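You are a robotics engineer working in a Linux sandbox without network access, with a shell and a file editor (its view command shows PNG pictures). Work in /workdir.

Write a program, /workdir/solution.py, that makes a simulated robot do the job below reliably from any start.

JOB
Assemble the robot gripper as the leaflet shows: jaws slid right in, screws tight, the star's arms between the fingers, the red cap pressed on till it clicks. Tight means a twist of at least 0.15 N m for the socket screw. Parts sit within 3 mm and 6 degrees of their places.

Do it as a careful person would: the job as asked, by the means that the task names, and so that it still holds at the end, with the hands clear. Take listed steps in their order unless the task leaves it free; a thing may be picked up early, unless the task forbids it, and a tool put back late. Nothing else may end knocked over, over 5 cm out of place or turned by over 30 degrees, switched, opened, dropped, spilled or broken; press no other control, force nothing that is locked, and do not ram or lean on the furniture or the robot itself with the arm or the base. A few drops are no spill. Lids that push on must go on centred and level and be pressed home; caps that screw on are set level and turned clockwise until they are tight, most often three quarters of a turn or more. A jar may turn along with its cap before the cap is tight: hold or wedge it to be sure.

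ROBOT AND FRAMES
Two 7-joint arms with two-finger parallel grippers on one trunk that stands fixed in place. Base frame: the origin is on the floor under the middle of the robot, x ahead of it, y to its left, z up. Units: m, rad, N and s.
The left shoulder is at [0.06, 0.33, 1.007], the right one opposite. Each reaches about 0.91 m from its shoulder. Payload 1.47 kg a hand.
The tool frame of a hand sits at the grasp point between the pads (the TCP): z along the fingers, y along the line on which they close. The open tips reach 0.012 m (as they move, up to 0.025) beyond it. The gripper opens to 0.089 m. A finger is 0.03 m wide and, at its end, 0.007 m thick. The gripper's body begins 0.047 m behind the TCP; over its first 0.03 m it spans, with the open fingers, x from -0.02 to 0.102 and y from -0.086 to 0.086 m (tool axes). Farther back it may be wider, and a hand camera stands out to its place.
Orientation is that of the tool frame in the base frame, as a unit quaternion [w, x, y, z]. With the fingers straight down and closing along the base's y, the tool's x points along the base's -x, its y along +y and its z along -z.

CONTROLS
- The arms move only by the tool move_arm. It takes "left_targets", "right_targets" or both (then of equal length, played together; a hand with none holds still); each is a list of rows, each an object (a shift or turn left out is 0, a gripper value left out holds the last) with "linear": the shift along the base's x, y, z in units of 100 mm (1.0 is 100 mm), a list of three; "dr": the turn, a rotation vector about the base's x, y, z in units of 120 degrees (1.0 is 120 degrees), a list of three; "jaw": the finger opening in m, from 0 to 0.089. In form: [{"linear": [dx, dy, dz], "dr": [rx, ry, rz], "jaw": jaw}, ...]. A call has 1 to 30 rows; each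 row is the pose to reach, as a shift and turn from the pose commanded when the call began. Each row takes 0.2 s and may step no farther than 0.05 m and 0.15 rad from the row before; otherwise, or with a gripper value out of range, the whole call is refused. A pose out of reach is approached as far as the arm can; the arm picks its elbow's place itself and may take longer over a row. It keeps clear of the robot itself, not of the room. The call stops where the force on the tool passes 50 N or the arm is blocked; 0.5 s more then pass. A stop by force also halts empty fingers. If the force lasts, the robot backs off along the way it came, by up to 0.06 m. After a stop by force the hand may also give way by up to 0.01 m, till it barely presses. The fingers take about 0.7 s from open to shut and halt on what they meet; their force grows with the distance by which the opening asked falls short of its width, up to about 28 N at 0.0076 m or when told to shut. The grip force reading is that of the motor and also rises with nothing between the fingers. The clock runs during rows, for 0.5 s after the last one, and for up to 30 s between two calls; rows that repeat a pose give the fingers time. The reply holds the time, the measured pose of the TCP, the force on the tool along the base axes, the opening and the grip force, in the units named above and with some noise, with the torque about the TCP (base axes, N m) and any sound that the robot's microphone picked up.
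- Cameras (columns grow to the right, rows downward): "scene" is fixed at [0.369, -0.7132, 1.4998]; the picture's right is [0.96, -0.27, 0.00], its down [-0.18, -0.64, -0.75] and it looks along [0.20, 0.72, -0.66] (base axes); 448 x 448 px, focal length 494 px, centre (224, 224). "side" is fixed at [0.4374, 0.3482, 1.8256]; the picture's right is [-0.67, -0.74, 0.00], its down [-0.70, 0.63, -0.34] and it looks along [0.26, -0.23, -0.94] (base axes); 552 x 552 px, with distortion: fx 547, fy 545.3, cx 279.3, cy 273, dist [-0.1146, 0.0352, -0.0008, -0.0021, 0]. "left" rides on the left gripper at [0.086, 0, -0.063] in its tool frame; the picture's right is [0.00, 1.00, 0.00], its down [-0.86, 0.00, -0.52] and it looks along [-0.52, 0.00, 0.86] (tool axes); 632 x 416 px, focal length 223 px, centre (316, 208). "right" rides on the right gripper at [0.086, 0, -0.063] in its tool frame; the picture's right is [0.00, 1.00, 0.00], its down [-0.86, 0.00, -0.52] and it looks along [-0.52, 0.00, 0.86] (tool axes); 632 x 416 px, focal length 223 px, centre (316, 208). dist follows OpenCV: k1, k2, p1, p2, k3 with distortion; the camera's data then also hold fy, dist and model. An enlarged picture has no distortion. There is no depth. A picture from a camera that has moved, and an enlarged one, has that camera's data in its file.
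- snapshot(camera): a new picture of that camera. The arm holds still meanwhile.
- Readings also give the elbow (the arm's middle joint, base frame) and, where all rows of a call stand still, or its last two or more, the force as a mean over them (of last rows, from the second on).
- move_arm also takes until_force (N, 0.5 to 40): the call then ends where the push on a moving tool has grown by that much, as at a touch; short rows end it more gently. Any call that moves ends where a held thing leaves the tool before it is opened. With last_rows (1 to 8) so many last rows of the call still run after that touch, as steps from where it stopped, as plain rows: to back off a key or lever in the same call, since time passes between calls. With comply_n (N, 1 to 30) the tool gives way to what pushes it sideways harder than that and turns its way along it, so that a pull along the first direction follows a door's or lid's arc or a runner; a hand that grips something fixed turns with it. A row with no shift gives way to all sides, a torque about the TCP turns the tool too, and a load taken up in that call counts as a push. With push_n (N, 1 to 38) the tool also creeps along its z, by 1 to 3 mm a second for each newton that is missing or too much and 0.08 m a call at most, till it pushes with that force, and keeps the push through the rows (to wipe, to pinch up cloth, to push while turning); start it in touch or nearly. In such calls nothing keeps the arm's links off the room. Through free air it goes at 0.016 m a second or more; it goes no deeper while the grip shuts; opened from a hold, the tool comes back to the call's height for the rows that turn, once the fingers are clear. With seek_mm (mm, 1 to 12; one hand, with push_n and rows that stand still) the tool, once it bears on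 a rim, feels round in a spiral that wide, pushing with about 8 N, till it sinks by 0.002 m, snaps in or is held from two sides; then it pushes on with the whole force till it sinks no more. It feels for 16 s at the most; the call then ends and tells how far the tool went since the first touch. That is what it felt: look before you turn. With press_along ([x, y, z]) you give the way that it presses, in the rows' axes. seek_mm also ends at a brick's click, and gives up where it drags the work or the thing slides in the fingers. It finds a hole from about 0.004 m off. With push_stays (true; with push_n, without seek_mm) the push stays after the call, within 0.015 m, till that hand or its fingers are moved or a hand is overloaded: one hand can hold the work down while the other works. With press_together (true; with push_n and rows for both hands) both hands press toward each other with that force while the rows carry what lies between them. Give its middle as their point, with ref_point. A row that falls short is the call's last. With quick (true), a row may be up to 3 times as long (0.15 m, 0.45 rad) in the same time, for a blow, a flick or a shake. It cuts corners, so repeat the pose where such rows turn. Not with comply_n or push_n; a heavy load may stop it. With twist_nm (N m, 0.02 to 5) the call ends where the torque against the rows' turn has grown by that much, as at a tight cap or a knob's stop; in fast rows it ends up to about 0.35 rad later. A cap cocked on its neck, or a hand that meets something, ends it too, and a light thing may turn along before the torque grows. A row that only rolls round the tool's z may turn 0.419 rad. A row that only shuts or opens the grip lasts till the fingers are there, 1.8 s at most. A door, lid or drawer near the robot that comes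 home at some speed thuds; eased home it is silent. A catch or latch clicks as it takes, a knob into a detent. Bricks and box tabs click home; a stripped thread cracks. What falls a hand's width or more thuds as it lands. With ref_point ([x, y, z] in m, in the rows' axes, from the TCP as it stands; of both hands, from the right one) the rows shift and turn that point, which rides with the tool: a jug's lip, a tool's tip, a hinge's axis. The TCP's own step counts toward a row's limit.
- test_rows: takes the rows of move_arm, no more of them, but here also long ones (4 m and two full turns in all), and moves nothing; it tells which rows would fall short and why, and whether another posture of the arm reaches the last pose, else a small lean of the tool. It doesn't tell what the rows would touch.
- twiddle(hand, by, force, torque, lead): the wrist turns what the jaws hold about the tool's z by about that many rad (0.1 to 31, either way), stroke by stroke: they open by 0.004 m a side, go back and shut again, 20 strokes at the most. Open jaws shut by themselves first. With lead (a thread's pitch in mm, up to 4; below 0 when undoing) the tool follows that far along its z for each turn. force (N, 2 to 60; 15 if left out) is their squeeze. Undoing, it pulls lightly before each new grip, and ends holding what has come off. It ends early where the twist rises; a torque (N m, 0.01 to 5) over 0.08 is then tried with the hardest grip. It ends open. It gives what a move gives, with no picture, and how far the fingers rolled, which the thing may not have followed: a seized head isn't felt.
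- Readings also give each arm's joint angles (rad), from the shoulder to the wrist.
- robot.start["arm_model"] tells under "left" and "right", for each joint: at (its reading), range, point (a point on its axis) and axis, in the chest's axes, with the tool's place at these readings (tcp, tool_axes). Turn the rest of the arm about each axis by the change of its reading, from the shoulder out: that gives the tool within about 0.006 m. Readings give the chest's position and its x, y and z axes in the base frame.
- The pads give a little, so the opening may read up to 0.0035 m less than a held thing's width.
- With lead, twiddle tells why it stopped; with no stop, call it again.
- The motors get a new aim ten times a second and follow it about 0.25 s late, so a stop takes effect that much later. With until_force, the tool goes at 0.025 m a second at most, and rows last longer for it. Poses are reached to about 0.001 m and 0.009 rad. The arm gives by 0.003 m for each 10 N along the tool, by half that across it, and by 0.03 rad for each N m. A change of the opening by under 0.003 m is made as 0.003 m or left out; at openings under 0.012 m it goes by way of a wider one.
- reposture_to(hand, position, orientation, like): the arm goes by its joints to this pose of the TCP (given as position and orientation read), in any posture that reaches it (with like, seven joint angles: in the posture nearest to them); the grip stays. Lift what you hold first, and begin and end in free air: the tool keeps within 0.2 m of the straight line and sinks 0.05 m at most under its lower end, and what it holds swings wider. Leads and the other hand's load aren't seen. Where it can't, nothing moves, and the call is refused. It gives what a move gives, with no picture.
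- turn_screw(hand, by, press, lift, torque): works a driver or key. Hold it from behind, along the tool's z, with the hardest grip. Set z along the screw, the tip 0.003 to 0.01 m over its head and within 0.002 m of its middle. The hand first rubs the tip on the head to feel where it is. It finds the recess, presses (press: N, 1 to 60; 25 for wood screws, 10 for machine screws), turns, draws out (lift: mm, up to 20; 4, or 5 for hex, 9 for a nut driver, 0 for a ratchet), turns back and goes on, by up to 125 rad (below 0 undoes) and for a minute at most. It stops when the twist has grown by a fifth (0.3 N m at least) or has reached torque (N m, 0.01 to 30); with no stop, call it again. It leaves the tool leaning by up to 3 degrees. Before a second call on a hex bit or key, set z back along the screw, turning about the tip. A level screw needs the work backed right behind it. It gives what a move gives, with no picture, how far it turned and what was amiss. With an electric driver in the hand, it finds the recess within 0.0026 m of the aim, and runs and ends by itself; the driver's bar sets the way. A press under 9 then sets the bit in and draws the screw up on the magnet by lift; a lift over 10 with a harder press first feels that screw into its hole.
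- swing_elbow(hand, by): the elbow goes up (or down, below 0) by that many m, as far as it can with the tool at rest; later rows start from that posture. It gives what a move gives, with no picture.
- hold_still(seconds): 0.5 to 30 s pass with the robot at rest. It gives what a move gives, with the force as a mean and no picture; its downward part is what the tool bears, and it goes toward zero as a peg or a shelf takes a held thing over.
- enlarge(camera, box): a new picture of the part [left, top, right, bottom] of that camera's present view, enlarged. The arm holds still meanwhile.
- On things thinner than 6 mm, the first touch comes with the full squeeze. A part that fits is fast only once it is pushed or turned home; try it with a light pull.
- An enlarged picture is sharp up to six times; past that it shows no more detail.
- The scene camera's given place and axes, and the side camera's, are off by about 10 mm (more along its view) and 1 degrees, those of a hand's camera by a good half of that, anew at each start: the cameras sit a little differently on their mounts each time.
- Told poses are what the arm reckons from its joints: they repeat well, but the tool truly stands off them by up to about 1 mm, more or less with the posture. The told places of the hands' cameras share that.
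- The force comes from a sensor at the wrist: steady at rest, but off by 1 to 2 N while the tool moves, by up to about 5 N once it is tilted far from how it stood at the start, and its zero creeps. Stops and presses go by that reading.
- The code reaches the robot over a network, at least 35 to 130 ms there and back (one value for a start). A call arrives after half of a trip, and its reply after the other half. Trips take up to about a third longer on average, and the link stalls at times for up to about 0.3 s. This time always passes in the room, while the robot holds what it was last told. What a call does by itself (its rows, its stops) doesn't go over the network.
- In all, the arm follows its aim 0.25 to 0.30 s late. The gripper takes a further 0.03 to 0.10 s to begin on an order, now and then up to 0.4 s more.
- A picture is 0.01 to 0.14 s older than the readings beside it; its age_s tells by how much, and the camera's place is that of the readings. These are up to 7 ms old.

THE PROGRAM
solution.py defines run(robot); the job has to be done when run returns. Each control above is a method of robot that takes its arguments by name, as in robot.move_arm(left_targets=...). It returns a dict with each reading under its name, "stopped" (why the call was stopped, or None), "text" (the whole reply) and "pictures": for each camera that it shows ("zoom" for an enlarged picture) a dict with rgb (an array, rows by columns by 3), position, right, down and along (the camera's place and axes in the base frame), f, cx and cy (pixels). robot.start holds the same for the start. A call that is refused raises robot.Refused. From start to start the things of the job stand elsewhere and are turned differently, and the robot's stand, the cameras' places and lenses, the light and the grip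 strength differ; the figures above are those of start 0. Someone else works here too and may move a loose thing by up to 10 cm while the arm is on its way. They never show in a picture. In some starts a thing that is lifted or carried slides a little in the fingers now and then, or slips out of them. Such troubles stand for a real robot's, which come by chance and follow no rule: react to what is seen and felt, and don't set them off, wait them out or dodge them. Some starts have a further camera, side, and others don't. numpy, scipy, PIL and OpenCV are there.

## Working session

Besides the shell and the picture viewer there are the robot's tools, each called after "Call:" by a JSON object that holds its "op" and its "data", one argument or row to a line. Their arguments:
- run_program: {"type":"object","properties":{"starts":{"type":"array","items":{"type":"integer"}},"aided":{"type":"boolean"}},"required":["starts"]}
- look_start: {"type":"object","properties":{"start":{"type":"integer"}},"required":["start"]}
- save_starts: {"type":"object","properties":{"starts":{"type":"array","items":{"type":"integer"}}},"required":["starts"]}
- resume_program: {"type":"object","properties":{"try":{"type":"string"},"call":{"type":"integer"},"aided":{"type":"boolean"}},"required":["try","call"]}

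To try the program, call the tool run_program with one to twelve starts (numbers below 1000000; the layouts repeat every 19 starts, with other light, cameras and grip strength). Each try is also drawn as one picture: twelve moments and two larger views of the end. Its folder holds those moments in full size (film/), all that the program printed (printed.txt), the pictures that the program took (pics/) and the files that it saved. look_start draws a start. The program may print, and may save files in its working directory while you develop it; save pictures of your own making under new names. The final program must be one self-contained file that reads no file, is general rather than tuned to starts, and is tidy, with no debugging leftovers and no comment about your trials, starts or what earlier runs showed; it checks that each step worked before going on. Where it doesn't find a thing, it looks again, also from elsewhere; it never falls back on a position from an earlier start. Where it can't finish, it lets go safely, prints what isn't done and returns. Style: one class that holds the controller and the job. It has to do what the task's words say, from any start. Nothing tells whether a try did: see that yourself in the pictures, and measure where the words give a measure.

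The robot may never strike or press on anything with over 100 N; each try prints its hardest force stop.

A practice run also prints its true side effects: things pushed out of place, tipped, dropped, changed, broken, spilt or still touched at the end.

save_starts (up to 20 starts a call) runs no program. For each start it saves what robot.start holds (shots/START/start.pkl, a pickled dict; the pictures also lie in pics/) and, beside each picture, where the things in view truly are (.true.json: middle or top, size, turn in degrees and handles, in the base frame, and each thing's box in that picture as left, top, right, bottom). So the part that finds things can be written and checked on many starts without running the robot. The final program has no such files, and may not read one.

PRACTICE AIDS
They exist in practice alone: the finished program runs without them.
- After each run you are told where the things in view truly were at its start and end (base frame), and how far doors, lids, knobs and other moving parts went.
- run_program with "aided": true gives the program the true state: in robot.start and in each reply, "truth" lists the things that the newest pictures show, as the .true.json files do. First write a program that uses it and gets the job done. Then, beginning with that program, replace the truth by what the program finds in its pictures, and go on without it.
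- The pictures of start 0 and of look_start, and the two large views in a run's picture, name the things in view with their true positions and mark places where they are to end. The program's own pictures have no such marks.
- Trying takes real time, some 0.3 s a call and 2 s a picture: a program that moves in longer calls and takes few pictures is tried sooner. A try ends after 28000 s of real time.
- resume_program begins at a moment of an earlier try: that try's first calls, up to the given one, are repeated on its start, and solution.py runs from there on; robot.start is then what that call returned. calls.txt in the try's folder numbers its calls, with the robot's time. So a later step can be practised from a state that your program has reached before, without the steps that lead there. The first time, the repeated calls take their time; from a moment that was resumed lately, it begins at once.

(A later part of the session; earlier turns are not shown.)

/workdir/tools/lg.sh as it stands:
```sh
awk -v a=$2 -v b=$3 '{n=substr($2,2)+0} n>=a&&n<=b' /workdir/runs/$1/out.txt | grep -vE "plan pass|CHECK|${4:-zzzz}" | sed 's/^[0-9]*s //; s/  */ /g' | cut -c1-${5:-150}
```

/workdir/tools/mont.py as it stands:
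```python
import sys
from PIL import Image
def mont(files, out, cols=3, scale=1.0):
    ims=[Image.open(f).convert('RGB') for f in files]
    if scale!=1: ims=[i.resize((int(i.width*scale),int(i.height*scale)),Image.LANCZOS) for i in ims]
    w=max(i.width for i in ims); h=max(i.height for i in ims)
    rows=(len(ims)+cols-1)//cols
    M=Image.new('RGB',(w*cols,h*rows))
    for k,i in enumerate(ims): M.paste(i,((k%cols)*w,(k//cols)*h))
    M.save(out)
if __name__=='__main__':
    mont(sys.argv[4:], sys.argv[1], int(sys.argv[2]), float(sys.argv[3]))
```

```bash
cd /workdir && python3 tools/mont.py v/m.png 3 0.8 runs/033_start0/o0318_*.jpg runs/033_start13/o0302_*.jpg runs/033_start18/o0423_*.jpg; sh tools/lg.sh 033_start0 305 345 "way|sunk|bearings|found|inspect" 130; echo; sh tools/lg.sh 033_start13 290 311 "way|sunk|bearings" 130; echo;  sh tools/lg.sh 033_start18 410 440 "way|sunk|bearings" 130; grep -h "passed\|50 N" runs/033_start0/replies.txt | sed 's/|.*chest axes//' | cut -c1-400
```

```text
#305 locate finger [-0.36 0.45 0.06 0.00 0.00 -0.29] 0.66 
#305 FIT finger [0.739 0.216 0.740] 1.00
#309 plan left 1.13 0.0280 0.13 7.00 False
#312 before [-0.83 -0.29 -0.75 0.01 0.00 -0.11] 0.59
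#314 closed 0.0241 0.0238 [-0.100 0.200 0.900] [-0.27 0.20 0.10 -0.11 -0.05 0.10]
#316 astray [1.8 -0.3 9.7 -0.0 -0.9 0.0] [-0.3 1.2 10.6] [0.2 0.9 0.5 1.0 -0.5 1.3 0.6]
#318 grip [9.2 -0.1 -0.3 0.2 19.6 -0.1] 0.19 0.55 0.0241
#319 locate jaw [-0.20 0.06 0.00 0.00 0.00 0.09] 0.15 
#320 astray [-2.8 1.6 20.2 -0.7 -14.4 0.4] [3.9 0.8 22.4] [0.3 1.2 0.5 0.4 -0.4 1.6 0.5]
#321 SETBACK the left arm falls short of its goal 
#322 astray [1.4 -6.8 -8.4 -0.0 0.6 -0.6] [3.4 -5.4 19.2] [-0.4 0.7 0.6 1.7 -0.3 1.2 0.3]
#324 grip [6.9 0.2 -8.0 -0.1 -0.4 0.1] 0.0521 0.46 0.0241
#335 locate finger [-0.03 0.19 0.15 0.00 0.00 0.34] 0.55 
#335 locate finger [0.57 -0.16 0.14 0.00 0.00 0.55] 0.54 
#335 locate jaw [0.22 0.09 0.00 0.00 0.00 0.14] 0.54 
#335 locate dowel [-0.60 -0.56 0.46 0.00 0.00 0.00] 0.57 

#290 locate dowel [0.09 -0.29 0.58 0.00 0.00 0.00] 0.70 
#290 FIT finger [0.493 0.039 0.739] 1.00
#294 inspect finger [0.167 -0.040 0.808] 0.57 0.0634
#294 plan right 0.80 0.0280 0.13 7.00 False
#297 before [-0.28 -0.00 -0.11 0.04 -0.00 0.35] 0.47
#299 closed 0.0241 0.0238 [-0.10 -0.40 0.20] [0.02 -0.05 0.29 -0.09 -0.17 -0.05]
#302 grip [4.0 0.2 -2.2 -0.1 22.2 0.1] 0.34 0.63 0.0241
#303 locate jaw [-0.23 0.11 0.00 0.00 0.00 0.19] 0.29 
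#304 astray [0.6 0.1 4.8 -0.1 -3.9 0.1] [4.4 -0.5 1.6] [0.1 1.2 0.6 0.5 -0.4 2.0 0.4]
#306 insert True [1.8 -0.2 14.2 0.0 -4.3 -0.1] [-3.5 0.0 -1.4] 
#307 grip [0.7 -0.1 10.9 0.1 -14.1 -0.1] 0.25 0.67 0.0241
#309 astray [-1.5 -0.5 -31.6 -3.0 5.3 -0.2] [0.40 -0.40 -0.10] [0.1 1.1 0.6 0.4 -0.3 2.0 0.4]
#311 locate finger [-2.5 -0.0 0.2 0.0 0.0 -0.2] 0.63 
#311 FIT finger [0.540 0.178 0.740] 1.00

#414 inspect finger [-0.34 0.24 -0.36] 0.69 0.52
#414 plan right 1.14 0.0280 0.12 15.00 False
#417 before [-0.31 -0.09 -0.03 -0.01 -0.00 0.02] 0.79
#419 closed 0.0239 0.0238 [0.1 1.1 0.1] [-0.57 0.41 -0.07 0.19 -0.00 -0.07]
#423 grip [-8.1 0.0 12.3 -0.3 -3.0 -0.0] 0.28 0.65 0.0239
#424 locate jaw [0.14 -0.00 0.00 0.00 0.00 -0.15] 0.23 
#426 insert False [0.2 -0.3 -1.3 0.1 -0.2 -0.0] [0.20 0.00 -0.10] 
#429 locate finger [-1.3 -0.2 -0.1 0.0 0.0 0.1] 0.72 
#431 FIT screw [0.516 -0.305 0.744] 1.00
#435 inspect screw [-0.81 -0.24 -0.19] 0.82 8.03
#435 plan right 2.67 0.0080 1.37 0.0000 False
#438 before [-0.46 0.05 -0.19 -0.00 0.00 0.00] 0.68
#440 closed 0.0128 0.0130 [0.00 0.20 -0.30] [-0.37 0.27 0.22 0.11 0.01 0.00]
## 325 move_arm {'left_targets': 1} clock: 784.2 : [[1.0, 0.0, 0.0], [0.0, 1.0, 0.0], [0.0, 0.0, 1.0]] | stops so far: 1, the hardest at 50 N | stopped in row 1 (left hand): the force on the tool passed its limit at 50 N (the readings are from after the stop); the commanded pose is now the measured one
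## 326 move_arm {'left_targets': 8} clock: 786.5 : [[1.0, 0.0, 0.0], [0.0, 1.0, 0.0], [0.0, 0.0, 1.0]] | stops so far: 1, the hardest at 50 N
## 327 move_arm {'left_targets': 30, 'until_force': 3} clock: 789.4 : [[1.0, 0.0, 0.0], [0.0, 1.0, 0.0], [0.0, 0.0, 1.0]] | stops so far: 1, the hardest at 50 N | stopped in row 11 (left hand): the force on the tool changed by as much as was asked; the commanded pose now lies on the row's line, as far along as the tool got
## 328 move_arm {'left_targets': 1} clock: 790.6 : [[1.0, 0.0, 0.0], [0.0, 1.0, 0.0], [0.0, 0.0, 1.0]] | stops so far: 1, the hardest at 50 N
## 329 move_arm {'left_targets': 15} clock: 794.2 : [[1.0, 0.0, 0.0], [0.0, 1.0, 0.0], [0.0, 0.0, 1.0]] | stops so far: 1, the hardest at 50 N
## 330 move_arm {'left_targets': 19} clock: 798.8 : [[1.0, 0.0, 0.0], [0.0, 1.0, 0.0], [0.0, 0.0, 1.0]] | stops so far: 1, the hardest at 50 N
## 332 move_arm {'left_targets': 16} clock: 803.0 : [[1.0, 0.0, 0.0], [0.0, 1.0, 0.0], [0.0, 0.0, 1.0]] | stops so far: 1, the hardest at 50 N
## 334 move_arm {'left_targets': 16} clock: 807.2 : [[1.0, 0.0, 0.0], [0.0, 1.0, 0.0], [0.0, 0.0, 1.0]] | stops so far: 1, the hardest at 50 N
## 336 move_arm {'left_targets': 13} clock: 815.5 : [[1.0, 0.0, 0.0], [0.0, 1.0, 0.0], [0.0, 0.0, 1.0]] | stops so far: 1, the hardest at 50 N
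## 338 move_arm {'left_targets': 10} clock: 818.3 : [[1.0, 0.0, 0.0], [0.0, 1.0, 0.0], [0.0, 0.0, 1.0]] | stops so far: 1, the hardest at 50 N
## 340 move_arm {'left_targets': 10} clock: 821.1 : [[1.0, 0.0, 0.0], [0.0, 1.0, 0.0], [0.0, 0.0, 1.0]] | stops so far: 1, the hardest at 50 N
## 342 move_arm {'left_targets': 11} clock: 824.1 : [[1.0, 0.0, 0.0], [0.0, 1.0, 0.0], [0.0, 0.0, 1.0]] | stops so far: 1, the hardest at 50 N
## 344 move_arm {'left_targets': 13} clock: 827.5 : [[1.0, 0.0, 0.0], [0.0, 1.0, 0.0], [0.0, 0.0, 1.0]] | stops so far: 1, the hardest at 50 N
## 346 move_arm {'left_targets': 12} clock: 830.7 : [[1.0, 0.0, 0.0], [0.0, 1.0, 0.0], [0.0, 0.0, 1.0]] | stops so far: 1, the hardest at 50 N
## 348 move_arm {'left_targets': 15} clock: 834.4 : [[1.0, 0.0, 0.0], [0.0, 1.0, 0.0], [0.0, 0.0, 1.0]] | stops so far: 1, the hardest at 50 N
## 349 move_arm {'right_targets': 15} clock: 838.1 : [[1.0, 0.0, 0.0], [0.0, 1.0, 0.0], [0.0, 0.0, 1.0]] | stops so far: 1, the hardest at 50 N
## 351 move_arm {'right_targets': 12} clock: 841.3 : [[1.0, 0.0, 0.0], [0.0, 1.0, 0.0], [0.0, 0.0, 1.0]] | stops so far: 1, the hardest at 50 N
## 353 move_arm {'right_targets': 13} clock: 844.7 : [[1.0, 0.0, 0.0], [0.0, 1.0, 0.0], [0.0, 0.0, 1.0]] | stops so far: 1, the hardest at 50 N
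## 355 move_arm {'right_targets': 11} clock: 847.6 : [[1.0, 0.0, 0.0], [0.0, 1.0, 0.0], [0.0, 0.0, 1.0]] | stops so far: 1, the hardest at 50 N
## 357 move_arm {'right_targets': 10} clock: 850.4 : [[1.0, 0.0, 0.0], [0.0, 1.0, 0.0], [0.0, 0.0, 1.0]] | stops so far: 1, the hardest at 50 N
## 359 move_arm {'right_targets': 10} clock: 853.2 : [[1.0, 0.0, 0.0], [0.0, 1.0, 0.0], [0.0, 0.0, 1.0]] | stops so far: 1, the hardest at 50 N
## 361 move_arm {'right_targets': 19} clock: 866.6 : [[1.0, 0.0, 0.0], [0.0, 1.0, 0.0], [0.0, 0.0, 1.0]] | stops so far: 1, the hardest at 50 N
## 362 move_arm {'left_targets': 18} clock: 870.9 : [[1.0, 0.0, 0.0], [0.0, 1.0, 0.0], [0.0, 0.0, 1.0]] | stops so far: 1, the hardest at 50 N
## 364 move_arm {'left_targets': 9} clock: 873.6 : [[1.0, 0.0, 0.0], [0.0, 1.0, 0.0], [0.0, 0.0, 1.0]] | stops so far: 1, the hardest at 50 N
## 366 move_arm {'left_targets': 1} clock: 878.0 : [[1.0, 0.0, 0.0], [0.0, 1.0, 0.0], [0.0, 0.0, 1.0]] | stops so far: 1, the hardest at 50 N
## 367 move_arm {'left_targets': 13} clock: 881.3 : [[1.0, 0.0, 0.0], [0.0, 1.0, 0.0], [0.0, 0.0, 1.0]] | stops so far: 1, the hardest at 50 N
## 369 move_arm {'left_targets': 5, 'until_force': 5} clock: 883.2 : [[1.0, 0.0, 0.0], [0.0, 1.0, 0.0], [0.0, 0.0, 1.0]] | stops so far: 1, the hardest at 50 N
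## 370 move_arm {'left_targets': 1} clock: 884.3 : [[1.0, 0.0, 0.0], [0.0, 1.0, 0.0], [0.0, 0.0, 1.0]] | stops so far: 1, the hardest at 50 N
## 371 move_arm {'left_targets': 4} clock: 885.7 : [[1.0, 0.0, 0.0], [0.0, 1.0, 0.0], [0.0, 0.0, 1.0]] | stops so far: 1, the hardest at 50 N
## 372 move_arm {'left_targets': 30} clock: 892.7 : [[1.0, 0.0, 0.0], [0.0, 1.0, 0.0], [0.0, 0.0, 1.0]] | stops so far: 1, the hardest at 50 N
## 373 move_arm {'left_targets': 3} clock: 894.0 : [[1.0, 0.0, 0.0], [0.0, 1.0, 0.0], [0.0, 0.0, 1.0]] | stops so far: 1, the hardest at 50 N
## 376 move_arm {'left_targets': 3} clock: 896.3 : [[1.0, 0.0, 0.0], [0.0, 1.0, 0.0], [0.0, 0.0, 1.0]] | stops so far: 1, the hardest at 50 N
## 377 move_arm {'left_targets': 11, 'until_force': 7} clock: 899.3 : [[1.0, 0.0, 0.0], [0.0, 1.0, 0.0], [0.0, 0.0, 1.0]] | stops so far: 1, the hardest at 50 N
## 378 move_arm {'left_targets': 1} clock: 900.4 : [[1.0, 0.0, 0.0], [0.0, 1.0, 0.0], [0.0, 0.0, 1.0]] | stops so far: 1, the hardest at 50 N
## 379 move_arm {'left_targets': 9} clock: 902.9 : [[1.0, 0.0, 0.0], [0.0, 1.0, 0.0], [0.0, 0.0, 1.0]] | stops so far: 1, the hardest at 50 N
## 381 move_arm {'left_targets': 24} clock: 925.9 : [[1.0, 0.0, 0.0], [0.0, 1.0, 0.0], [0.0, 0.0, 1.0]] | stops so far: 1, the hardest at 50 N
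## 383 move_arm {'left_targets': 10} clock: 928.8 : [[1.0, 0.0, 0.0], [0.0, 1.0, 0.0], [0.0, 0.0, 1.0]] | stops so far: 1, the hardest at 50 N
## 385 move_arm {'left_targets': 1} clock: 934.2 : [[1.0, 0.0, 0.0], [0.0, 1.0, 0.0], [0.0, 0.0, 1.0]] | stops so far: 1, the hardest at 50 N
## 386 move_arm {'left_targets': 11} clock: 937.1 : [[1.0, 0.0, 0.0], [0.0, 1.0, 0.0], [0.0, 0.0, 1.0]] | stops so far: 1, the hardest at 50 N
## 388 move_arm {'left_targets': 6, 'until_force': 5} clock: 939.1 : [[1.0, 0.0, 0.0], [0.0, 1.0, 0.0], [0.0, 0.0, 1.0]] | stops so far: 1, the hardest at 50 N
## 389 move_arm {'left_targets': 1} clock: 940.2 : [[1.0, 0.0, 0.0], [0.0, 1.0, 0.0], [0.0, 0.0, 1.0]] | stops so far: 1, the hardest at 50 N
## 390 move_arm {'left_targets': 4} clock: 941.6 : [[1.0, 0.0, 0.0], [0.0, 1.0, 0.0], [0.0, 0.0, 1.0]] | stops so far: 1, the hardest at 50 N
## 391 move_arm {'left_targets': 26} clock: 947.8 : [[1.0, 0.0, 0.0], [0.0, 1.0, 0.0], [0.0, 0.0, 1.0]] | stops so far: 1, the hardest at 50 N
## 394 move_arm {'left_targets': 3} clock: 949.7 : [[1.0, 0.0, 0.0], [0.0, 1.0, 0.0], [0.0, 0.0, 1.0]] | stops so far: 1, the hardest at 50 N
## 395 move_arm {'left_targets': 13, 'until_force': 7} clock: 953.0 : [[1.0, 0.0, 0.0], [0.0, 1.0, 0.0], [0.0, 0.0, 1.0]] | stops so far: 1, the hardest at 50 N
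## 396 move_arm {'left_targets': 1} clock: 954.0 : [[1.0, 0.0, 0.0], [0.0, 1.0, 0.0], [0.0, 0.0, 1.0]] | stops so far: 1, the hardest at 50 N
## 397 move_arm {'left_targets': 9} clock: 956.5 : [[1.0, 0.0, 0.0], [0.0, 1.0, 0.0], [0.0, 0.0, 1.0]] | stops so far: 1, the hardest at 50 N
## 399 move_arm {'left_targets': 9} clock: 959.3 : [[1.0, 0.0, 0.0], [0.0, 1.0, 0.0], [0.0, 0.0, 1.0]] | stops so far: 1, the hardest at 50 N
## 401 move_arm {'left_targets': 16} clock: 963.5 : [[1.0, 0.0, 0.0], [0.0, 1.0, 0.0], [0.0, 0.0, 1.0]] | stops so far: 1, the hardest at 50 N
## 403 move_arm {'left_targets': 16} clock: 967.7 : [[1.0, 0.0, 0.0], [0.0, 1.0, 0.0], [0.0, 0.0, 1.0]] | stops so far: 1, the hardest at 50 N
## 405 move_arm {'left_targets': 20} clock: 985.8 : [[1.0, 0.0, 0.0], [0.0, 1.0, 0.0], [0.0, 0.0, 1.0]] | stops so far: 1, the hardest at 50 N
## 406 move_arm {'right_targets': 22} clock: 990.9 : [[1.0, 0.0, 0.0], [0.0, 1.0, 0.0], [0.0, 0.0, 1.0]] | stops so far: 1, the hardest at 50 N
## 408 move_arm {'right_targets': 10} clock: 993.7 : [[1.0, 0.0, 0.0], [0.0, 1.0, 0.0], [0.0, 0.0, 1.0]] | stops so far: 1, the hardest at 50 N
## 410 move_arm {'right_targets': 1} clock: 998.4 : [[1.0, 0.0, 0.0], [0.0, 1.0, 0.0], [0.0, 0.0, 1.0]] | stops so far: 1, the hardest at 50 N
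## 411 move_arm {'right_targets': 11} clock: 1001.3 : [[1.0, 0.0, 0.0], [0.0, 1.0, 0.0], [0.0, 0.0, 1.0]] | stops so far: 1, the hardest at 50 N
## 413 move_arm {'right_targets': 6, 'until_force': 5} clock: 1003.4 : [[1.0, 0.0, 0.0], [0.0, 1.0, 0.0], [0.0, 0.0, 1.0]] | stops so far: 1, the hardest at 50 N
## 414 move_arm {'right_targets': 1} clock: 1004.4 : [[1.0, 0.0, 0.0], [0.0, 1.0, 0.0], [0.0, 0.0, 1.0]] | stops so far: 1, the hardest at 50 N
## 415 move_arm {'right_targets': 4} clock: 1005.9 : [[1.0, 0.0, 0.0], [0.0, 1.0, 0.0], [0.0, 0.0, 1.0]] | stops so far: 1, the hardest at 50 N
## 416 move_arm {'right_targets': 30} clock: 1009.6 : [[1.0, 0.0, -0.0001], [0.0, 1.0, 0.0], [0.0001, 0.0, 1.0]] | stops so far: 1, the hardest at 50 N | stopped in row 15 (right hand): the held thing left the tool; the commanded pose is now the measured one
## 417 move_arm {'right_targets': 1} clock: 1010.8 : [[1.0, 0.0, 0.0], [0.0, 1.0, 0.0], [0.0, 0.0, 1.0]] | stops so far: 1, the hardest at 50 N
## 418 move_arm {'right_targets': 18} clock: 1015.1 : [[1.0, 0.0, 0.0], [0.0, 1.0, 0.0], [0.0, 0.0, 1.0]] | stops so far: 1, the hardest at 50 N
## 420 move_arm {'right_targets': 12} clock: 1018.5 : [[1.0, 0.0, 0.0], [0.0, 1.0, 0.0], [0.0, 0.0, 1.0]] | stops so far: 1, the hardest at 50 N
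## 422 move_arm {'right_targets': 12} clock: 1021.8 : [[1.0, 0.0, 0.0], [0.0, 1.0, 0.0], [0.0, 0.0, 1.0]] | stops so far: 1, the hardest at 50 N
## 424 move_arm {'right_targets': 16} clock: 1032.2 : [[1.0, 0.0, 0.0], [0.0, 1.0, 0.0], [0.0, 0.0, 1.0]] | stops so far: 1, the hardest at 50 N
## 426 move_arm {'right_targets': 11} clock: 1035.2 : [[1.0, 0.0, 0.0], [0.0, 1.0, 0.0], [0.0, 0.0, 1.0]] | stops so far: 1, the hardest at 50 N
## 428 move_arm {'right_targets': 11} clock: 1038.2 : [[1.0, 0.0, 0.0], [0.0, 1.0, 0.0], [0.0, 0.0, 1.0]] | stops so far: 1, the hardest at 50 N
## 430 move_arm {'right_targets': 11} clock: 1041.2 : [[1.0, 0.0, 0.0], [0.0, 1.0, 0.0], [0.0, 0.0, 1.0]] | stops so far: 1, the hardest at 50 N
## 432 move_arm {'right_targets': 13} clock: 1044.5 : [[1.0, 0.0, 0.0], [0.0, 1.0, 0.0], [0.0, 0.0, 1.0]] | stops so far: 1, the hardest at 50 N
## 434 move_arm {'right_targets': 13} clock: 1047.9 : [[1.0, 0.0, 0.0], [0.0, 1.0, 0.0], [0.0, 0.0, 1.0]] | stops so far: 1, the hardest at 50 N
## 436 move_arm {'right_targets': 16} clock: 1051.9 : [[1.0, 0.0, 0.0], [0.0, 1.0, 0.0], [0.0, 0.0, 1.0]] | stops so far: 1, the hardest at 50 N
## 437 reposture_to {'hand': 'right', 'position': [0.38012998738769943, -0.549589644227355, 1.0606203609328033], 'orientation': [np.float64(-7.99242417535892e-18), np.float64(0.9914448613738104), np.float64(-6.070848880062641e-17), np.float64(0.13052619222005152)], 'like': [-0.690856146811238, -0.48050967795215827, 0.0, 2.293730555878155, 0.0, 1.1304808103547481, -0.7586126480502532]} clock: 1053.
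## 438 move_arm {'left_targets': 15} clock: 1057.3 : [[1.0, 0.0, 0.0], [0.0, 1.0, 0.0], [0.0, 0.0, 1.0]] | stops so far: 1, the hardest at 50 N
## 440 move_arm {'left_targets': 13} clock: 1060.7 : [[1.0, 0.0, 0.0], [0.0, 1.0, 0.0], [0.0, 0.0, 1.0]] | stops so far: 1, the hardest at 50 N
## 442 move_arm {'left_targets': 13} clock: 1064.0 : [[1.0, 0.0, 0.0], [0.0, 1.0, 0.0], [0.0, 0.0, 1.0]] | stops so far: 1, the hardest at 50 N
## 444 move_arm {'left_targets': 11} clock: 1067.0 : [[1.0, 0.0, 0.0], [0.0, 1.0, 0.0], [0.0, 0.0, 1.0]] | stops so far: 1, the hardest at 50 N
## 446 move_arm {'left_targets': 11} clock: 1070.1 : [[1.0, 0.0, 0.0], [0.0, 1.0, 0.0], [0.0, 0.0, 1.0]] | stops so far: 1, the hardest at 50 N
## 448 move_arm {'left_targets': 11} clock: 1073.0 : [[1.0, 0.0, 0.0], [0.0, 1.0, 0.0], [0.0, 0.0, 1.0]] | stops so far: 1, the hardest at 50 N
## 450 move_arm {'left_targets': 24} clock: 1093.6 : [[1.0, 0.0, 0.0], [0.0, 1.0, 0.0], [0.0, 0.0, 1.0]] | stops so far: 1, the hardest at 50 N
## 452 move_arm {'left_targets': 11} clock: 1096.8 : [[1.0, 0.0, 0.0], [0.0, 1.0, 0.0], [0.0, 0.0, 1.0]] | stops so far: 1, the hardest at 50 N
## 454 move_arm {'left_targets': 1} clock: 1103.9 : [[1.0, 0.0, 0.0], [0.0, 1.0, 0.0], [0.0, 0.0, 1.0]] | stops so far: 1, the hardest at 50 N
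## 455 move_arm {'left_targets': 17} clock: 1108.0 : [[1.0, 0.0, 0.0], [0.0, 1.0, 0.0], [0.0, 0.0, 1.0]] | stops so far: 1, the hardest at 50 N
## 457 move_arm {'left_targets': 6, 'until_force': 5} clock: 1110.1 : [[1.0, 0.0, 0.0], [0.0, 1.0, 0.0], [0.0, 0.0, 1.0]] | stops so far: 1, the hardest at 50 N
< truncated lines 128-653 >
...50 N
## 1115 move_arm {'right_targets': 3} clock: 2434.9 : [[1.0, 0.0, 0.0], [0.0, 1.0, 0.0], [0.0, 0.0, 1.0]] | stops so far: 1, the hardest at 50 N
## 1118 move_arm {'right_targets': 10} clock: 2439.8 : [[1.0, 0.0, 0.0], [0.0, 1.0, 0.0], [0.0, 0.0, 1.0]] | stops so far: 1, the hardest at 50 N
## 1119 move_arm {'right_targets': 14, 'until_force': 4} clock: 2441.7 : [[1.0, 0.0, 0.0], [0.0, 1.0, 0.0], [0.0, 0.0, 1.0]] | stops so far: 1, the hardest at 50 N | stopped in row 6 (right hand): the force on the tool changed by as much as was asked; the commanded pose now lies on the row's line, as far along as the tool got
## 1120 move_arm {'right_targets': 24, 'until_force': 7} clock: 2446.1 : [[1.0, 0.0, 0.0], [0.0, 1.0, 0.0], [0.0, 0.0, 1.0]] | stops so far: 1, the hardest at 50 N | stopped in row 19 (right hand): the force on the tool changed by as much as was asked; the commanded pose now lies on the row's line, as far along as the tool got
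## 1121 move_arm {'right_targets': 24, 'until_force': 7} clock: 2450.6 : [[1.0, 0.0, 0.0], [0.0, 1.0, 0.0], [0.0, 0.0, 1.0]] | stops so far: 1, the hardest at 50 N | stopped in row 19 (right hand): the force on the tool changed by as much as was asked; the commanded pose now lies on the row's line, as far along as the tool got
## 1122 move_arm {'right_targets': 5} clock: 2452.3 : [[1.0, 0.0, 0.0], [0.0, 1.0, 0.0], [0.0, 0.0, 1.0]] | stops so far: 1, the hardest at 50 N
## 1123 move_arm {'right_targets': 2} clock: 2453.4 : [[1.0, 0.0, -0.0001], [0.0, 1.0, 0.0], [0.0001, 0.0, 1.0]] | stops so far: 1, the hardest at 50 N
## 1124 move_arm {'right_targets': 1} clock: 2454.3 : [[1.0, 0.0, 0.0], [0.0, 1.0, 0.0], [0.0, 0.0, 1.0]] | stops so far: 1, the hardest at 50 N
## 1125 move_arm {'right_targets': 3} clock: 2455.5 : [[1.0, 0.0, 0.0], [0.0, 1.0, 0.0], [0.0, 0.0, 1.0]] | stops so far: 1, the hardest at 50 N
## 1128 move_arm {'right_targets': 9} clock: 2460.2 : [[1.0, 0.0, 0.0], [0.0, 1.0, 0.0], [0.0, 0.0, 1.0]] | stops so far: 1, the hardest at 50 N
## 1129 move_arm {'right_targets': 14, 'until_force': 4} clock: 2462.9 : [[1.0, 0.0, 0.0], [0.0, 1.0, 0.0], [0.0, 0.0, 1.0]] | stops so far: 1, the hardest at 50 N | stopped in row 10 (right hand): the force on the tool changed by as much as was asked; the commanded pose now lies on the row's line, as far along as the tool got
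## 1130 move_arm {'right_targets': 20, 'until_force': 7} clock: 2467.6 : [[1.0, 0.0, 0.0001], [0.0, 1.0, 0.0], [-0.0001, 0.0, 1.0]] | stops so far: 1, the hardest at 50 N
## 1131 move_arm {'right_targets': 8, 'twist_nm': 0.2} clock: 2469.8 : [[1.0, 0.0, 0.0001], [0.0, 1.0, -0.0001], [-0.0001, 0.0001, 1.0]] | stops so far: 1, the hardest at 50 N
## 1132 move_arm {'right_targets': 1} clock: 2470.7 : [[1.0, 0.0, 0.0001], [0.0, 1.0, 0.0001], [-0.0001, -0.0001, 1.0]] | stops so far: 1, the hardest at 50 N
## 1133 move_arm {'right_targets': 5} clock: 2473.1 : [[1.0, 0.0, 0.0], [0.0, 1.0, 0.0], [0.0, 0.0, 1.0]] | stops so far: 1, the hardest at 50 N
## 1134 move_arm {'right_targets': 3} clock: 2475.5 : [[1.0, 0.0001, 0.0], [-0.0001, 1.0, 0.0], [0.0, 0.0, 1.0]] | stops so far: 1, the hardest at 50 N
## 1135 move_arm {'right_targets': 8} clock: 2477.8 : [[1.0, 0.0, 0.0], [0.0, 1.0, 0.0], [0.0, 0.0, 1.0]] | stops so far: 1, the hardest at 50 N
## 1136 move_arm {'right_targets': 3} clock: 2479.0 : [[1.0, 0.0, 0.0], [0.0, 1.0, 0.0], [0.0, 0.0, 1.0]] | stops so far: 1, the hardest at 50 N
## 1139 move_arm {'right_targets': 7} clock: 2482.8 : [[1.0, 0.0, 0.0], [0.0, 1.0, 0.0], [0.0, 0.0, 1.0]] | stops so far: 1, the hardest at 50 N
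## 1140 move_arm {'right_targets': 14, 'until_force': 4} clock: 2486.0 : [[1.0, 0.0, 0.0], [0.0, 1.0, 0.0], [0.0, 0.0, 1.0]] | stops so far: 1, the hardest at 50 N | stopped in row 13 (right hand): the force on the tool changed by as much as was asked; the commanded pose now lies on the row's line, as far along as the tool got
## 1141 move_arm {'right_targets': 7, 'twist_nm': 0.2} clock: 2488.5 : [[1.0, 0.0, -0.0001], [0.0, 1.0, 0.0], [0.0001, 0.0, 1.0]] | stops so far: 1, the hardest at 50 N
## 1142 move_arm {'right_targets': 1} clock: 2489.3 : [[1.0, 0.0, 0.0], [0.0, 1.0, 0.0001], [0.0, -0.0001, 1.0]] | stops so far: 1, the hardest at 50 N
## 1143 move_arm {'right_targets': 5} clock: 2491.0 : [[1.0, 0.0, 0.0], [0.0, 1.0, 0.0], [0.0, 0.0, 1.0]] | stops so far: 1, the hardest at 50 N
## 1144 move_arm {'right_targets': 3} clock: 2492.4 : [[1.0, 0.0, 0.0], [0.0, 1.0, 0.0], [0.0, 0.0, 1.0]] | stops so far: 1, the hardest at 50 N
## 1145 move_arm {'right_targets': 8} clock: 2494.8 : [[1.0, 0.0, 0.0], [0.0, 1.0, 0.0], [0.0, 0.0, 1.0]] | stops so far: 1, the hardest at 50 N
## 1146 move_arm {'right_targets': 3} clock: 2496.1 : [[1.0, 0.0, 0.0], [0.0, 1.0, 0.0], [0.0, 0.0, 1.0]] | stops so far: 1, the hardest at 50 N
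## 1149 move_arm {'right_targets': 7} clock: 2500.9 : [[1.0, 0.0, 0.0], [0.0, 1.0, 0.0], [0.0, 0.0, 1.0]] | stops so far: 1, the hardest at 50 N
## 1150 move_arm {'right_targets': 3} clock: 2502.2 : [[1.0, 0.0, 0.0], [0.0, 1.0, 0.0], [0.0, 0.0, 1.0]] | stops so far: 1, the hardest at 50 N
## 1153 move_arm {'right_targets': 13} clock: 2508.3 : [[1.0, 0.0, 0.0], [0.0, 1.0, 0.0], [0.0, 0.0, 1.0]] | stops so far: 1, the hardest at 50 N
## 1154 move_arm {'right_targets': 14, 'until_force': 4} clock: 2511.4 : [[1.0, 0.0, 0.0], [0.0, 1.0, 0.0], [0.0, 0.0, 1.0]] | stops so far: 1, the hardest at 50 N | stopped in row 12 (right hand): the force on the tool changed by as much as was asked; the commanded pose now lies on the row's line, as far along as the tool got
## 1155 move_arm {'right_targets': 9, 'twist_nm': 0.2} clock: 2513.3 : [[1.0, 0.0, 0.0001], [0.0, 1.0, 0.0], [-0.0001, 0.0, 1.0]] | stops so far: 1, the hardest at 50 N | stopped in row 6 (right hand): the torque grew by the amount asked; the commanded pose is now the measured one
## 1156 move_arm {'right_targets': 1} clock: 2514.2 : [[1.0, 0.0, 0.0], [0.0, 1.0, 0.0], [0.0, 0.0, 1.0]] | stops so far: 1, the hardest at 50 N
## 1157 move_arm {'right_targets': 1} clock: 2515.1 : [[1.0, 0.0, 0.0], [0.0, 1.0, 0.0], [0.0, 0.0, 1.0]] | stops so far: 1, the hardest at 50 N
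## 1158 move_arm {'right_targets': 1} clock: 2515.9 : [[1.0, 0.0, 0.0], [0.0, 1.0, 0.0], [0.0, 0.0, 1.0]] | stops so far: 1, the hardest at 50 N
## 1159 move_arm {'right_targets': 1} clock: 2516.8 : [[1.0, 0.0, 0.0], [0.0, 1.0, 0.0], [0.0, 0.0, 1.0]] | stops so far: 1, the hardest at 50 N
## 1160 move_arm {'right_targets': 1} clock: 2517.6 : [[1.0, 0.0, 0.0], [0.0, 1.0, 0.0], [0.0, 0.0, 1.0]] | stops so far: 1, the hardest at 50 N
## 1161 move_arm {'right_targets': 2} clock: 2518.7 : [[1.0, 0.0, 0.0], [0.0, 1.0, 0.0], [0.0, 0.0, 1.0]] | stops so far: 1, the hardest at 50 N
## 1162 move_arm {'right_targets': 5} clock: 2520.5 : [[1.0, 0.0, 0.0], [0.0, 1.0, 0.0], [0.0, 0.0, 1.0]] | stops so far: 1, the hardest at 50 N
## 1163 move_arm {'right_targets': 3} clock: 2521.7 : [[1.0, 0.0, 0.0], [0.0, 1.0, 0.0], [0.0, 0.0, 1.0]] | stops so far: 1, the hardest at 50 N
## 1164 move_arm {'right_targets': 2} clock: 2522.9 : [[1.0, 0.0, 0.0], [0.0, 1.0, 0.0], [0.0, 0.0, 1.0]] | stops so far: 1, the hardest at 50 N
## 1165 move_arm {'right_targets': 3} clock: 2524.1 : [[1.0, 0.0, 0.0], [0.0, 1.0, 0.0], [0.0, 0.0, 1.0]] | stops so far: 1, the hardest at 50 N
## 1168 move_arm {'right_targets': 8} clock: 2529.0 : [[1.0, 0.0, 0.0], [0.0, 1.0, 0.0], [0.0, 0.0, 1.0]] | stops so far: 1, the hardest at 50 N
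## 1169 move_arm {'right_targets': 14, 'until_force': 4} clock: 2532.1 : [[1.0, 0.0, 0.0], [0.0, 1.0, 0.0], [0.0, 0.0, 1.0]] | stops so far: 1, the hardest at 50 N | stopped in row 12 (right hand): the force on the tool changed by as much as was asked; the commanded pose now lies on the row's line, as far along as the tool got
## 1170 move_arm {'right_targets': 4, 'twist_nm': 0.2} clock: 2533.5 : [[1.0, 0.0001, 0.0], [-0.0001, 1.0, 0.0], [0.0, 0.0, 1.0]] | stops so far: 1, the hardest at 50 N | stopped in row 4 (right hand): the torque grew by the amount asked; the commanded pose is now the measured one
## 1171 move_arm {'right_targets': 1} clock: 2534.3 : [[1.0, 0.0, 0.0], [0.0, 1.0, 0.0], [0.0, 0.0, 1.0]] | stops so far: 1, the hardest at 50 N
## 1172 move_arm {'right_targets': 1} clock: 2535.2 : [[1.0, 0.0, 0.0], [0.0, 1.0, 0.0], [0.0, 0.0, 1.0]] | stops so far: 1, the hardest at 50 N
## 1173 move_arm {'right_targets': 2} clock: 2536.3 : [[1.0, 0.0, 0.0], [0.0, 1.0, 0.0], [0.0, 0.0, 1.0]] | stops so far: 1, the hardest at 50 N
## 1174 move_arm {'right_targets': 5} clock: 2537.9 : [[1.0, 0.0, 0.0], [0.0, 1.0, 0.0], [0.0, 0.0, 1.0]] | stops so far: 1, the hardest at 50 N
## 1175 move_arm {'right_targets': 3} clock: 2539.3 : [[1.0, 0.0, 0.0], [0.0, 1.0, 0.0], [0.0, 0.0, 1.0]] | stops so far: 1, the hardest at 50 N
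## 1176 move_arm {'right_targets': 30} clock: 2546.2 : [[1.0, 0.0, 0.0], [0.0, 1.0, 0.0], [0.0, 0.0, 1.0]] | stops so far: 1, the hardest at 50 N
## 1179 move_arm {'right_targets': 3} clock: 2547.9 : [[1.0, 0.0, 0.0], [0.0, 1.0, 0.0], [0.0, 0.0, 1.0]] | stops so far: 1, the hardest at 50 N
## 1180 move_arm {'right_targets': 25, 'until_force': 7} clock: 2553.6 : [[1.0, 0.0, 0.0001], [0.0, 1.0, 0.0], [-0.0001, 0.0, 1.0]] | stops so far: 1, the hardest at 50 N
## 1181 move_arm {'right_targets': 1} clock: 2555.0 : [[1.0, 0.0, 0.0], [0.0, 1.0, 0.0], [0.0, 0.0, 1.0]] | stops so far: 1, the hardest at 50 N
## 1182 move_arm {'right_targets': 11} clock: 2557.9 : [[1.0, 0.0, 0.0], [0.0, 1.0, 0.0], [0.0, 0.0, 1.0]] | stops so far: 1, the hardest at 50 N
## 1184 move_arm {'right_targets': 14} clock: 2561.7 : [[1.0, 0.0, 0.0], [0.0, 1.0, 0.0], [0.0, 0.0, 1.0]] | stops so far: 1, the hardest at 50 N
## 1186 move_arm {'right_targets': 12} clock: 2565.2 : [[1.0, 0.0, 0.0], [0.0, 1.0, 0.0], [0.0, 0.0, 1.0]] | stops so far: 1, the hardest at 50 N
## 1188 move_arm {'right_targets': 12} clock: 2568.7 : [[1.0, 0.0, 0.0], [0.0, 1.0, 0.0], [0.0, 0.0, 1.0]] | stops so far: 1, the hardest at 50 N
## 1190 move_arm {'right_targets': 14} clock: 2582.2 : [[1.0, 0.0, 0.0], [0.0, 1.0, 0.0], [0.0, 0.0, 1.0]] | stops so far: 1, the hardest at 50 N
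## 1192 move_arm {'right_targets': 10} clock: 2585.1 : [[1.0, 0.0, 0.0], [0.0, 1.0, 0.0], [0.0, 0.0, 1.0]] | stops so far: 1, the hardest at 50 N
## 1194 move_arm {'right_targets': 1} clock: 2587.4 : [[1.0, 0.0, 0.0], [0.0, 1.0, 0.0], [0.0, 0.0, 1.0]] | stops so far: 1, the hardest at 50 N
## 1195 move_arm {'right_targets': 14} clock: 2590.9 : [[1.0, 0.0, 0.0], [0.0, 1.0, 0.0], [0.0, 0.0, 1.0]] | stops so far: 1, the hardest at 50 N
## 1197 move_arm {'right_targets': 6, 'until_force': 5} clock: 2593.0 : [[1.0, 0.0, 0.0], [0.0, 1.0, 0.0], [0.0, 0.0, 1.0]] | stops so far: 1, the hardest at 50 N
## 1198 move_arm {'right_targets': 1} clock: 2594.0 : [[1.0, 0.0, 0.0], [0.0, 1.0, 0.0], [0.0, 0.0, 1.0]] | stops so far: 1, the hardest at 50 N
## 1199 move_arm {'right_targets': 4} clock: 2595.5 : [[1.0, 0.0, 0.0], [0.0, 1.0, 0.0], [0.0, 0.0, 1.0]] | stops so far: 1, the hardest at 50 N
## 1200 move_arm {'right_targets': 30} clock: 2602.4 : [[1.0, 0.0, 0.0], [0.0, 1.0, 0.0], [0.0, 0.0, 1.0]] | stops so far: 1, the hardest at 50 N
## 1201 move_arm {'right_targets': 6} clock: 2604.4 : [[1.0, 0.0, 0.0], [0.0, 1.0, 0.0], [0.0, 0.0, 1.0]] | stops so far: 1, the hardest at 50 N
## 1204 move_arm {'right_targets': 3} clock: 2606.2 : [[1.0, 0.0, 0.0], [0.0, 1.0, 0.0], [0.0, 0.0, 1.0]] | stops so far: 1, the hardest at 50 N
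## 1205 move_arm {'right_targets': 16, 'until_force': 7} clock: 2610.0 : [[1.0, 0.0, 0.0], [0.0, 1.0, 0.0], [0.0, 0.0, 1.0]] | stops so far: 1, the hardest at 50 N
## 1206 move_arm {'right_targets': 1} clock: 2611.4 : [[1.0, 0.0, 0.0], [0.0, 1.0, 0.0], [0.0, 0.0, 1.0]] | stops so far: 1, the hardest at 50 N
## 1207 move_arm {'right_targets': 8} clock: 2613.7 : [[1.0, 0.0, 0.0], [0.0, 1.0, 0.0], [0.0, 0.0, 1.0]] | stops so far: 1, the hardest at 50 N
## 1209 move_arm {'right_targets': 21} clock: 2622.1 : [[1.0, 0.0, 0.0], [0.0, 1.0, 0.0], [0.0, 0.0, 1.0]] | stops so far: 1, the hardest at 50 N
## 1210 move_arm {'left_targets': 22} clock: 2627.3 : [[1.0, 0.0, 0.0], [0.0, 1.0, 0.0], [0.0, 0.0, 1.0]] | stops so far: 1, the hardest at 50 N
## 1212 move_arm {'left_targets': 10} clock: 2630.2 : [[1.0, 0.0, 0.0], [0.0, 1.0, 0.0], [0.0, 0.0, 1.0]] | stops so far: 1, the hardest at 50 N
## 1214 move_arm {'left_targets': 1} clock: 2634.8 : [[1.0, 0.0, 0.0], [0.0, 1.0, 0.0], [0.0, 0.0, 1.0]] | stops so far: 1, the hardest at 50 N
## 1215 move_arm {'left_targets': 12} clock: 2637.8 : [[1.0, 0.0, 0.0], [0.0, 1.0, 0.0], [0.0, 0.0, 1.0]] | stops so far: 1, the hardest at 50 N
## 1217 move_arm {'left_targets': 7, 'until_force': 5} clock: 2640.1 : [[1.0, 0.0, 0.0], [0.0, 1.0, 0.0], [0.0, 0.0, 1.0]] | stops so far: 1, the hardest at 50 N
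## 1218 move_arm {'left_targets': 1} clock: 2641.1 : [[1.0, 0.0, 0.0], [0.0, 1.0, 0.0], [0.0, 0.0, 1.0]] | stops so far: 1, the hardest at 50 N
## 1219 move_arm {'left_targets': 4} clock: 2642.6 : [[1.0, 0.0, 0.0], [0.0, 1.0, 0.0], [0.0, 0.0, 1.0]] | stops so far: 1, the hardest at 50 N
## 1220 move_arm {'left_targets': 24} clock: 2648.3 : [[1.0, 0.0, 0.0], [0.0, 1.0, 0.0], [0.0, 0.0, 1.0]] | stops so far: 1, the hardest at 50 N
## 1223 move_arm {'left_targets': 3} clock: 2650.3 : [[1.0, 0.0, 0.0], [0.0, 1.0, 0.0], [0.0, 0.0, 1.0]] | stops so far: 1, the hardest at 50 N
## 1224 move_arm {'left_targets': 11, 'until_force': 7} clock: 2653.2 : [[1.0, 0.0, 0.0001], [0.0, 1.0, 0.0], [-0.0001, 0.0, 1.0]] | stops so far: 1, the hardest at 50 N
## 1225 move_arm {'left_targets': 1} clock: 2654.1 : [[1.0, 0.0, 0.0002], [0.0, 1.0, 0.0], [-0.0002, 0.0, 1.0]] | stops so far: 1, the hardest at 50 N
## 1226 move_arm {'left_targets': 1} clock: 2654.9 : [[1.0, 0.0, 0.0003], [0.0, 1.0, 0.0], [-0.0003, 0.0, 1.0]] | heard: snap | stops so far: 1, the hardest at 50 N
## 1227 move_arm {'left_targets': 2} clock: 2656.0 : [[1.0, 0.0, 0.0], [0.0, 1.0, 0.0], [0.0, 0.0, 1.0]] | stops so far: 1, the hardest at 50 N
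## 1228 move_arm {'left_targets': 1} clock: 2657.1 : [[1.0, 0.0, 0.0], [0.0, 1.0, 0.0], [0.0, 0.0, 1.0]] | stops so far: 1, the hardest at 50 N
## 1229 move_arm {'left_targets': 7} clock: 2659.1 : [[1.0, 0.0, 0.0], [0.0, 1.0, 0.0], [0.0, 0.0, 1.0]] | stops so far: 1, the hardest at 50 N
## 1231 move_arm {'left_targets': 9} clock: 2661.9 : [[1.0, 0.0, 0.0], [0.0, 1.0, 0.0], [0.0, 0.0, 1.0]] | stops so far: 1, the hardest at 50 N
## 1233 move_arm {'left_targets': 16} clock: 2666.3 : [[1.0, 0.0, 0.0], [0.0, 1.0, 0.0], [0.0, 0.0, 1.0]] | stops so far: 1, the hardest at 50 N
## 1235 move_arm {'left_targets': 16} clock: 2670.6 : [[1.0, 0.0, 0.0], [0.0, 1.0, 0.0], [0.0, 0.0, 1.0]] | stops so far: 1, the hardest at 50 N
## 1237 move_arm {'left_targets': 20} clock: 2687.8 : [[1.0, 0.0, 0.0], [0.0, 1.0, 0.0], [0.0, 0.0, 1.0]] | stops so far: 1, the hardest at 50 N
```

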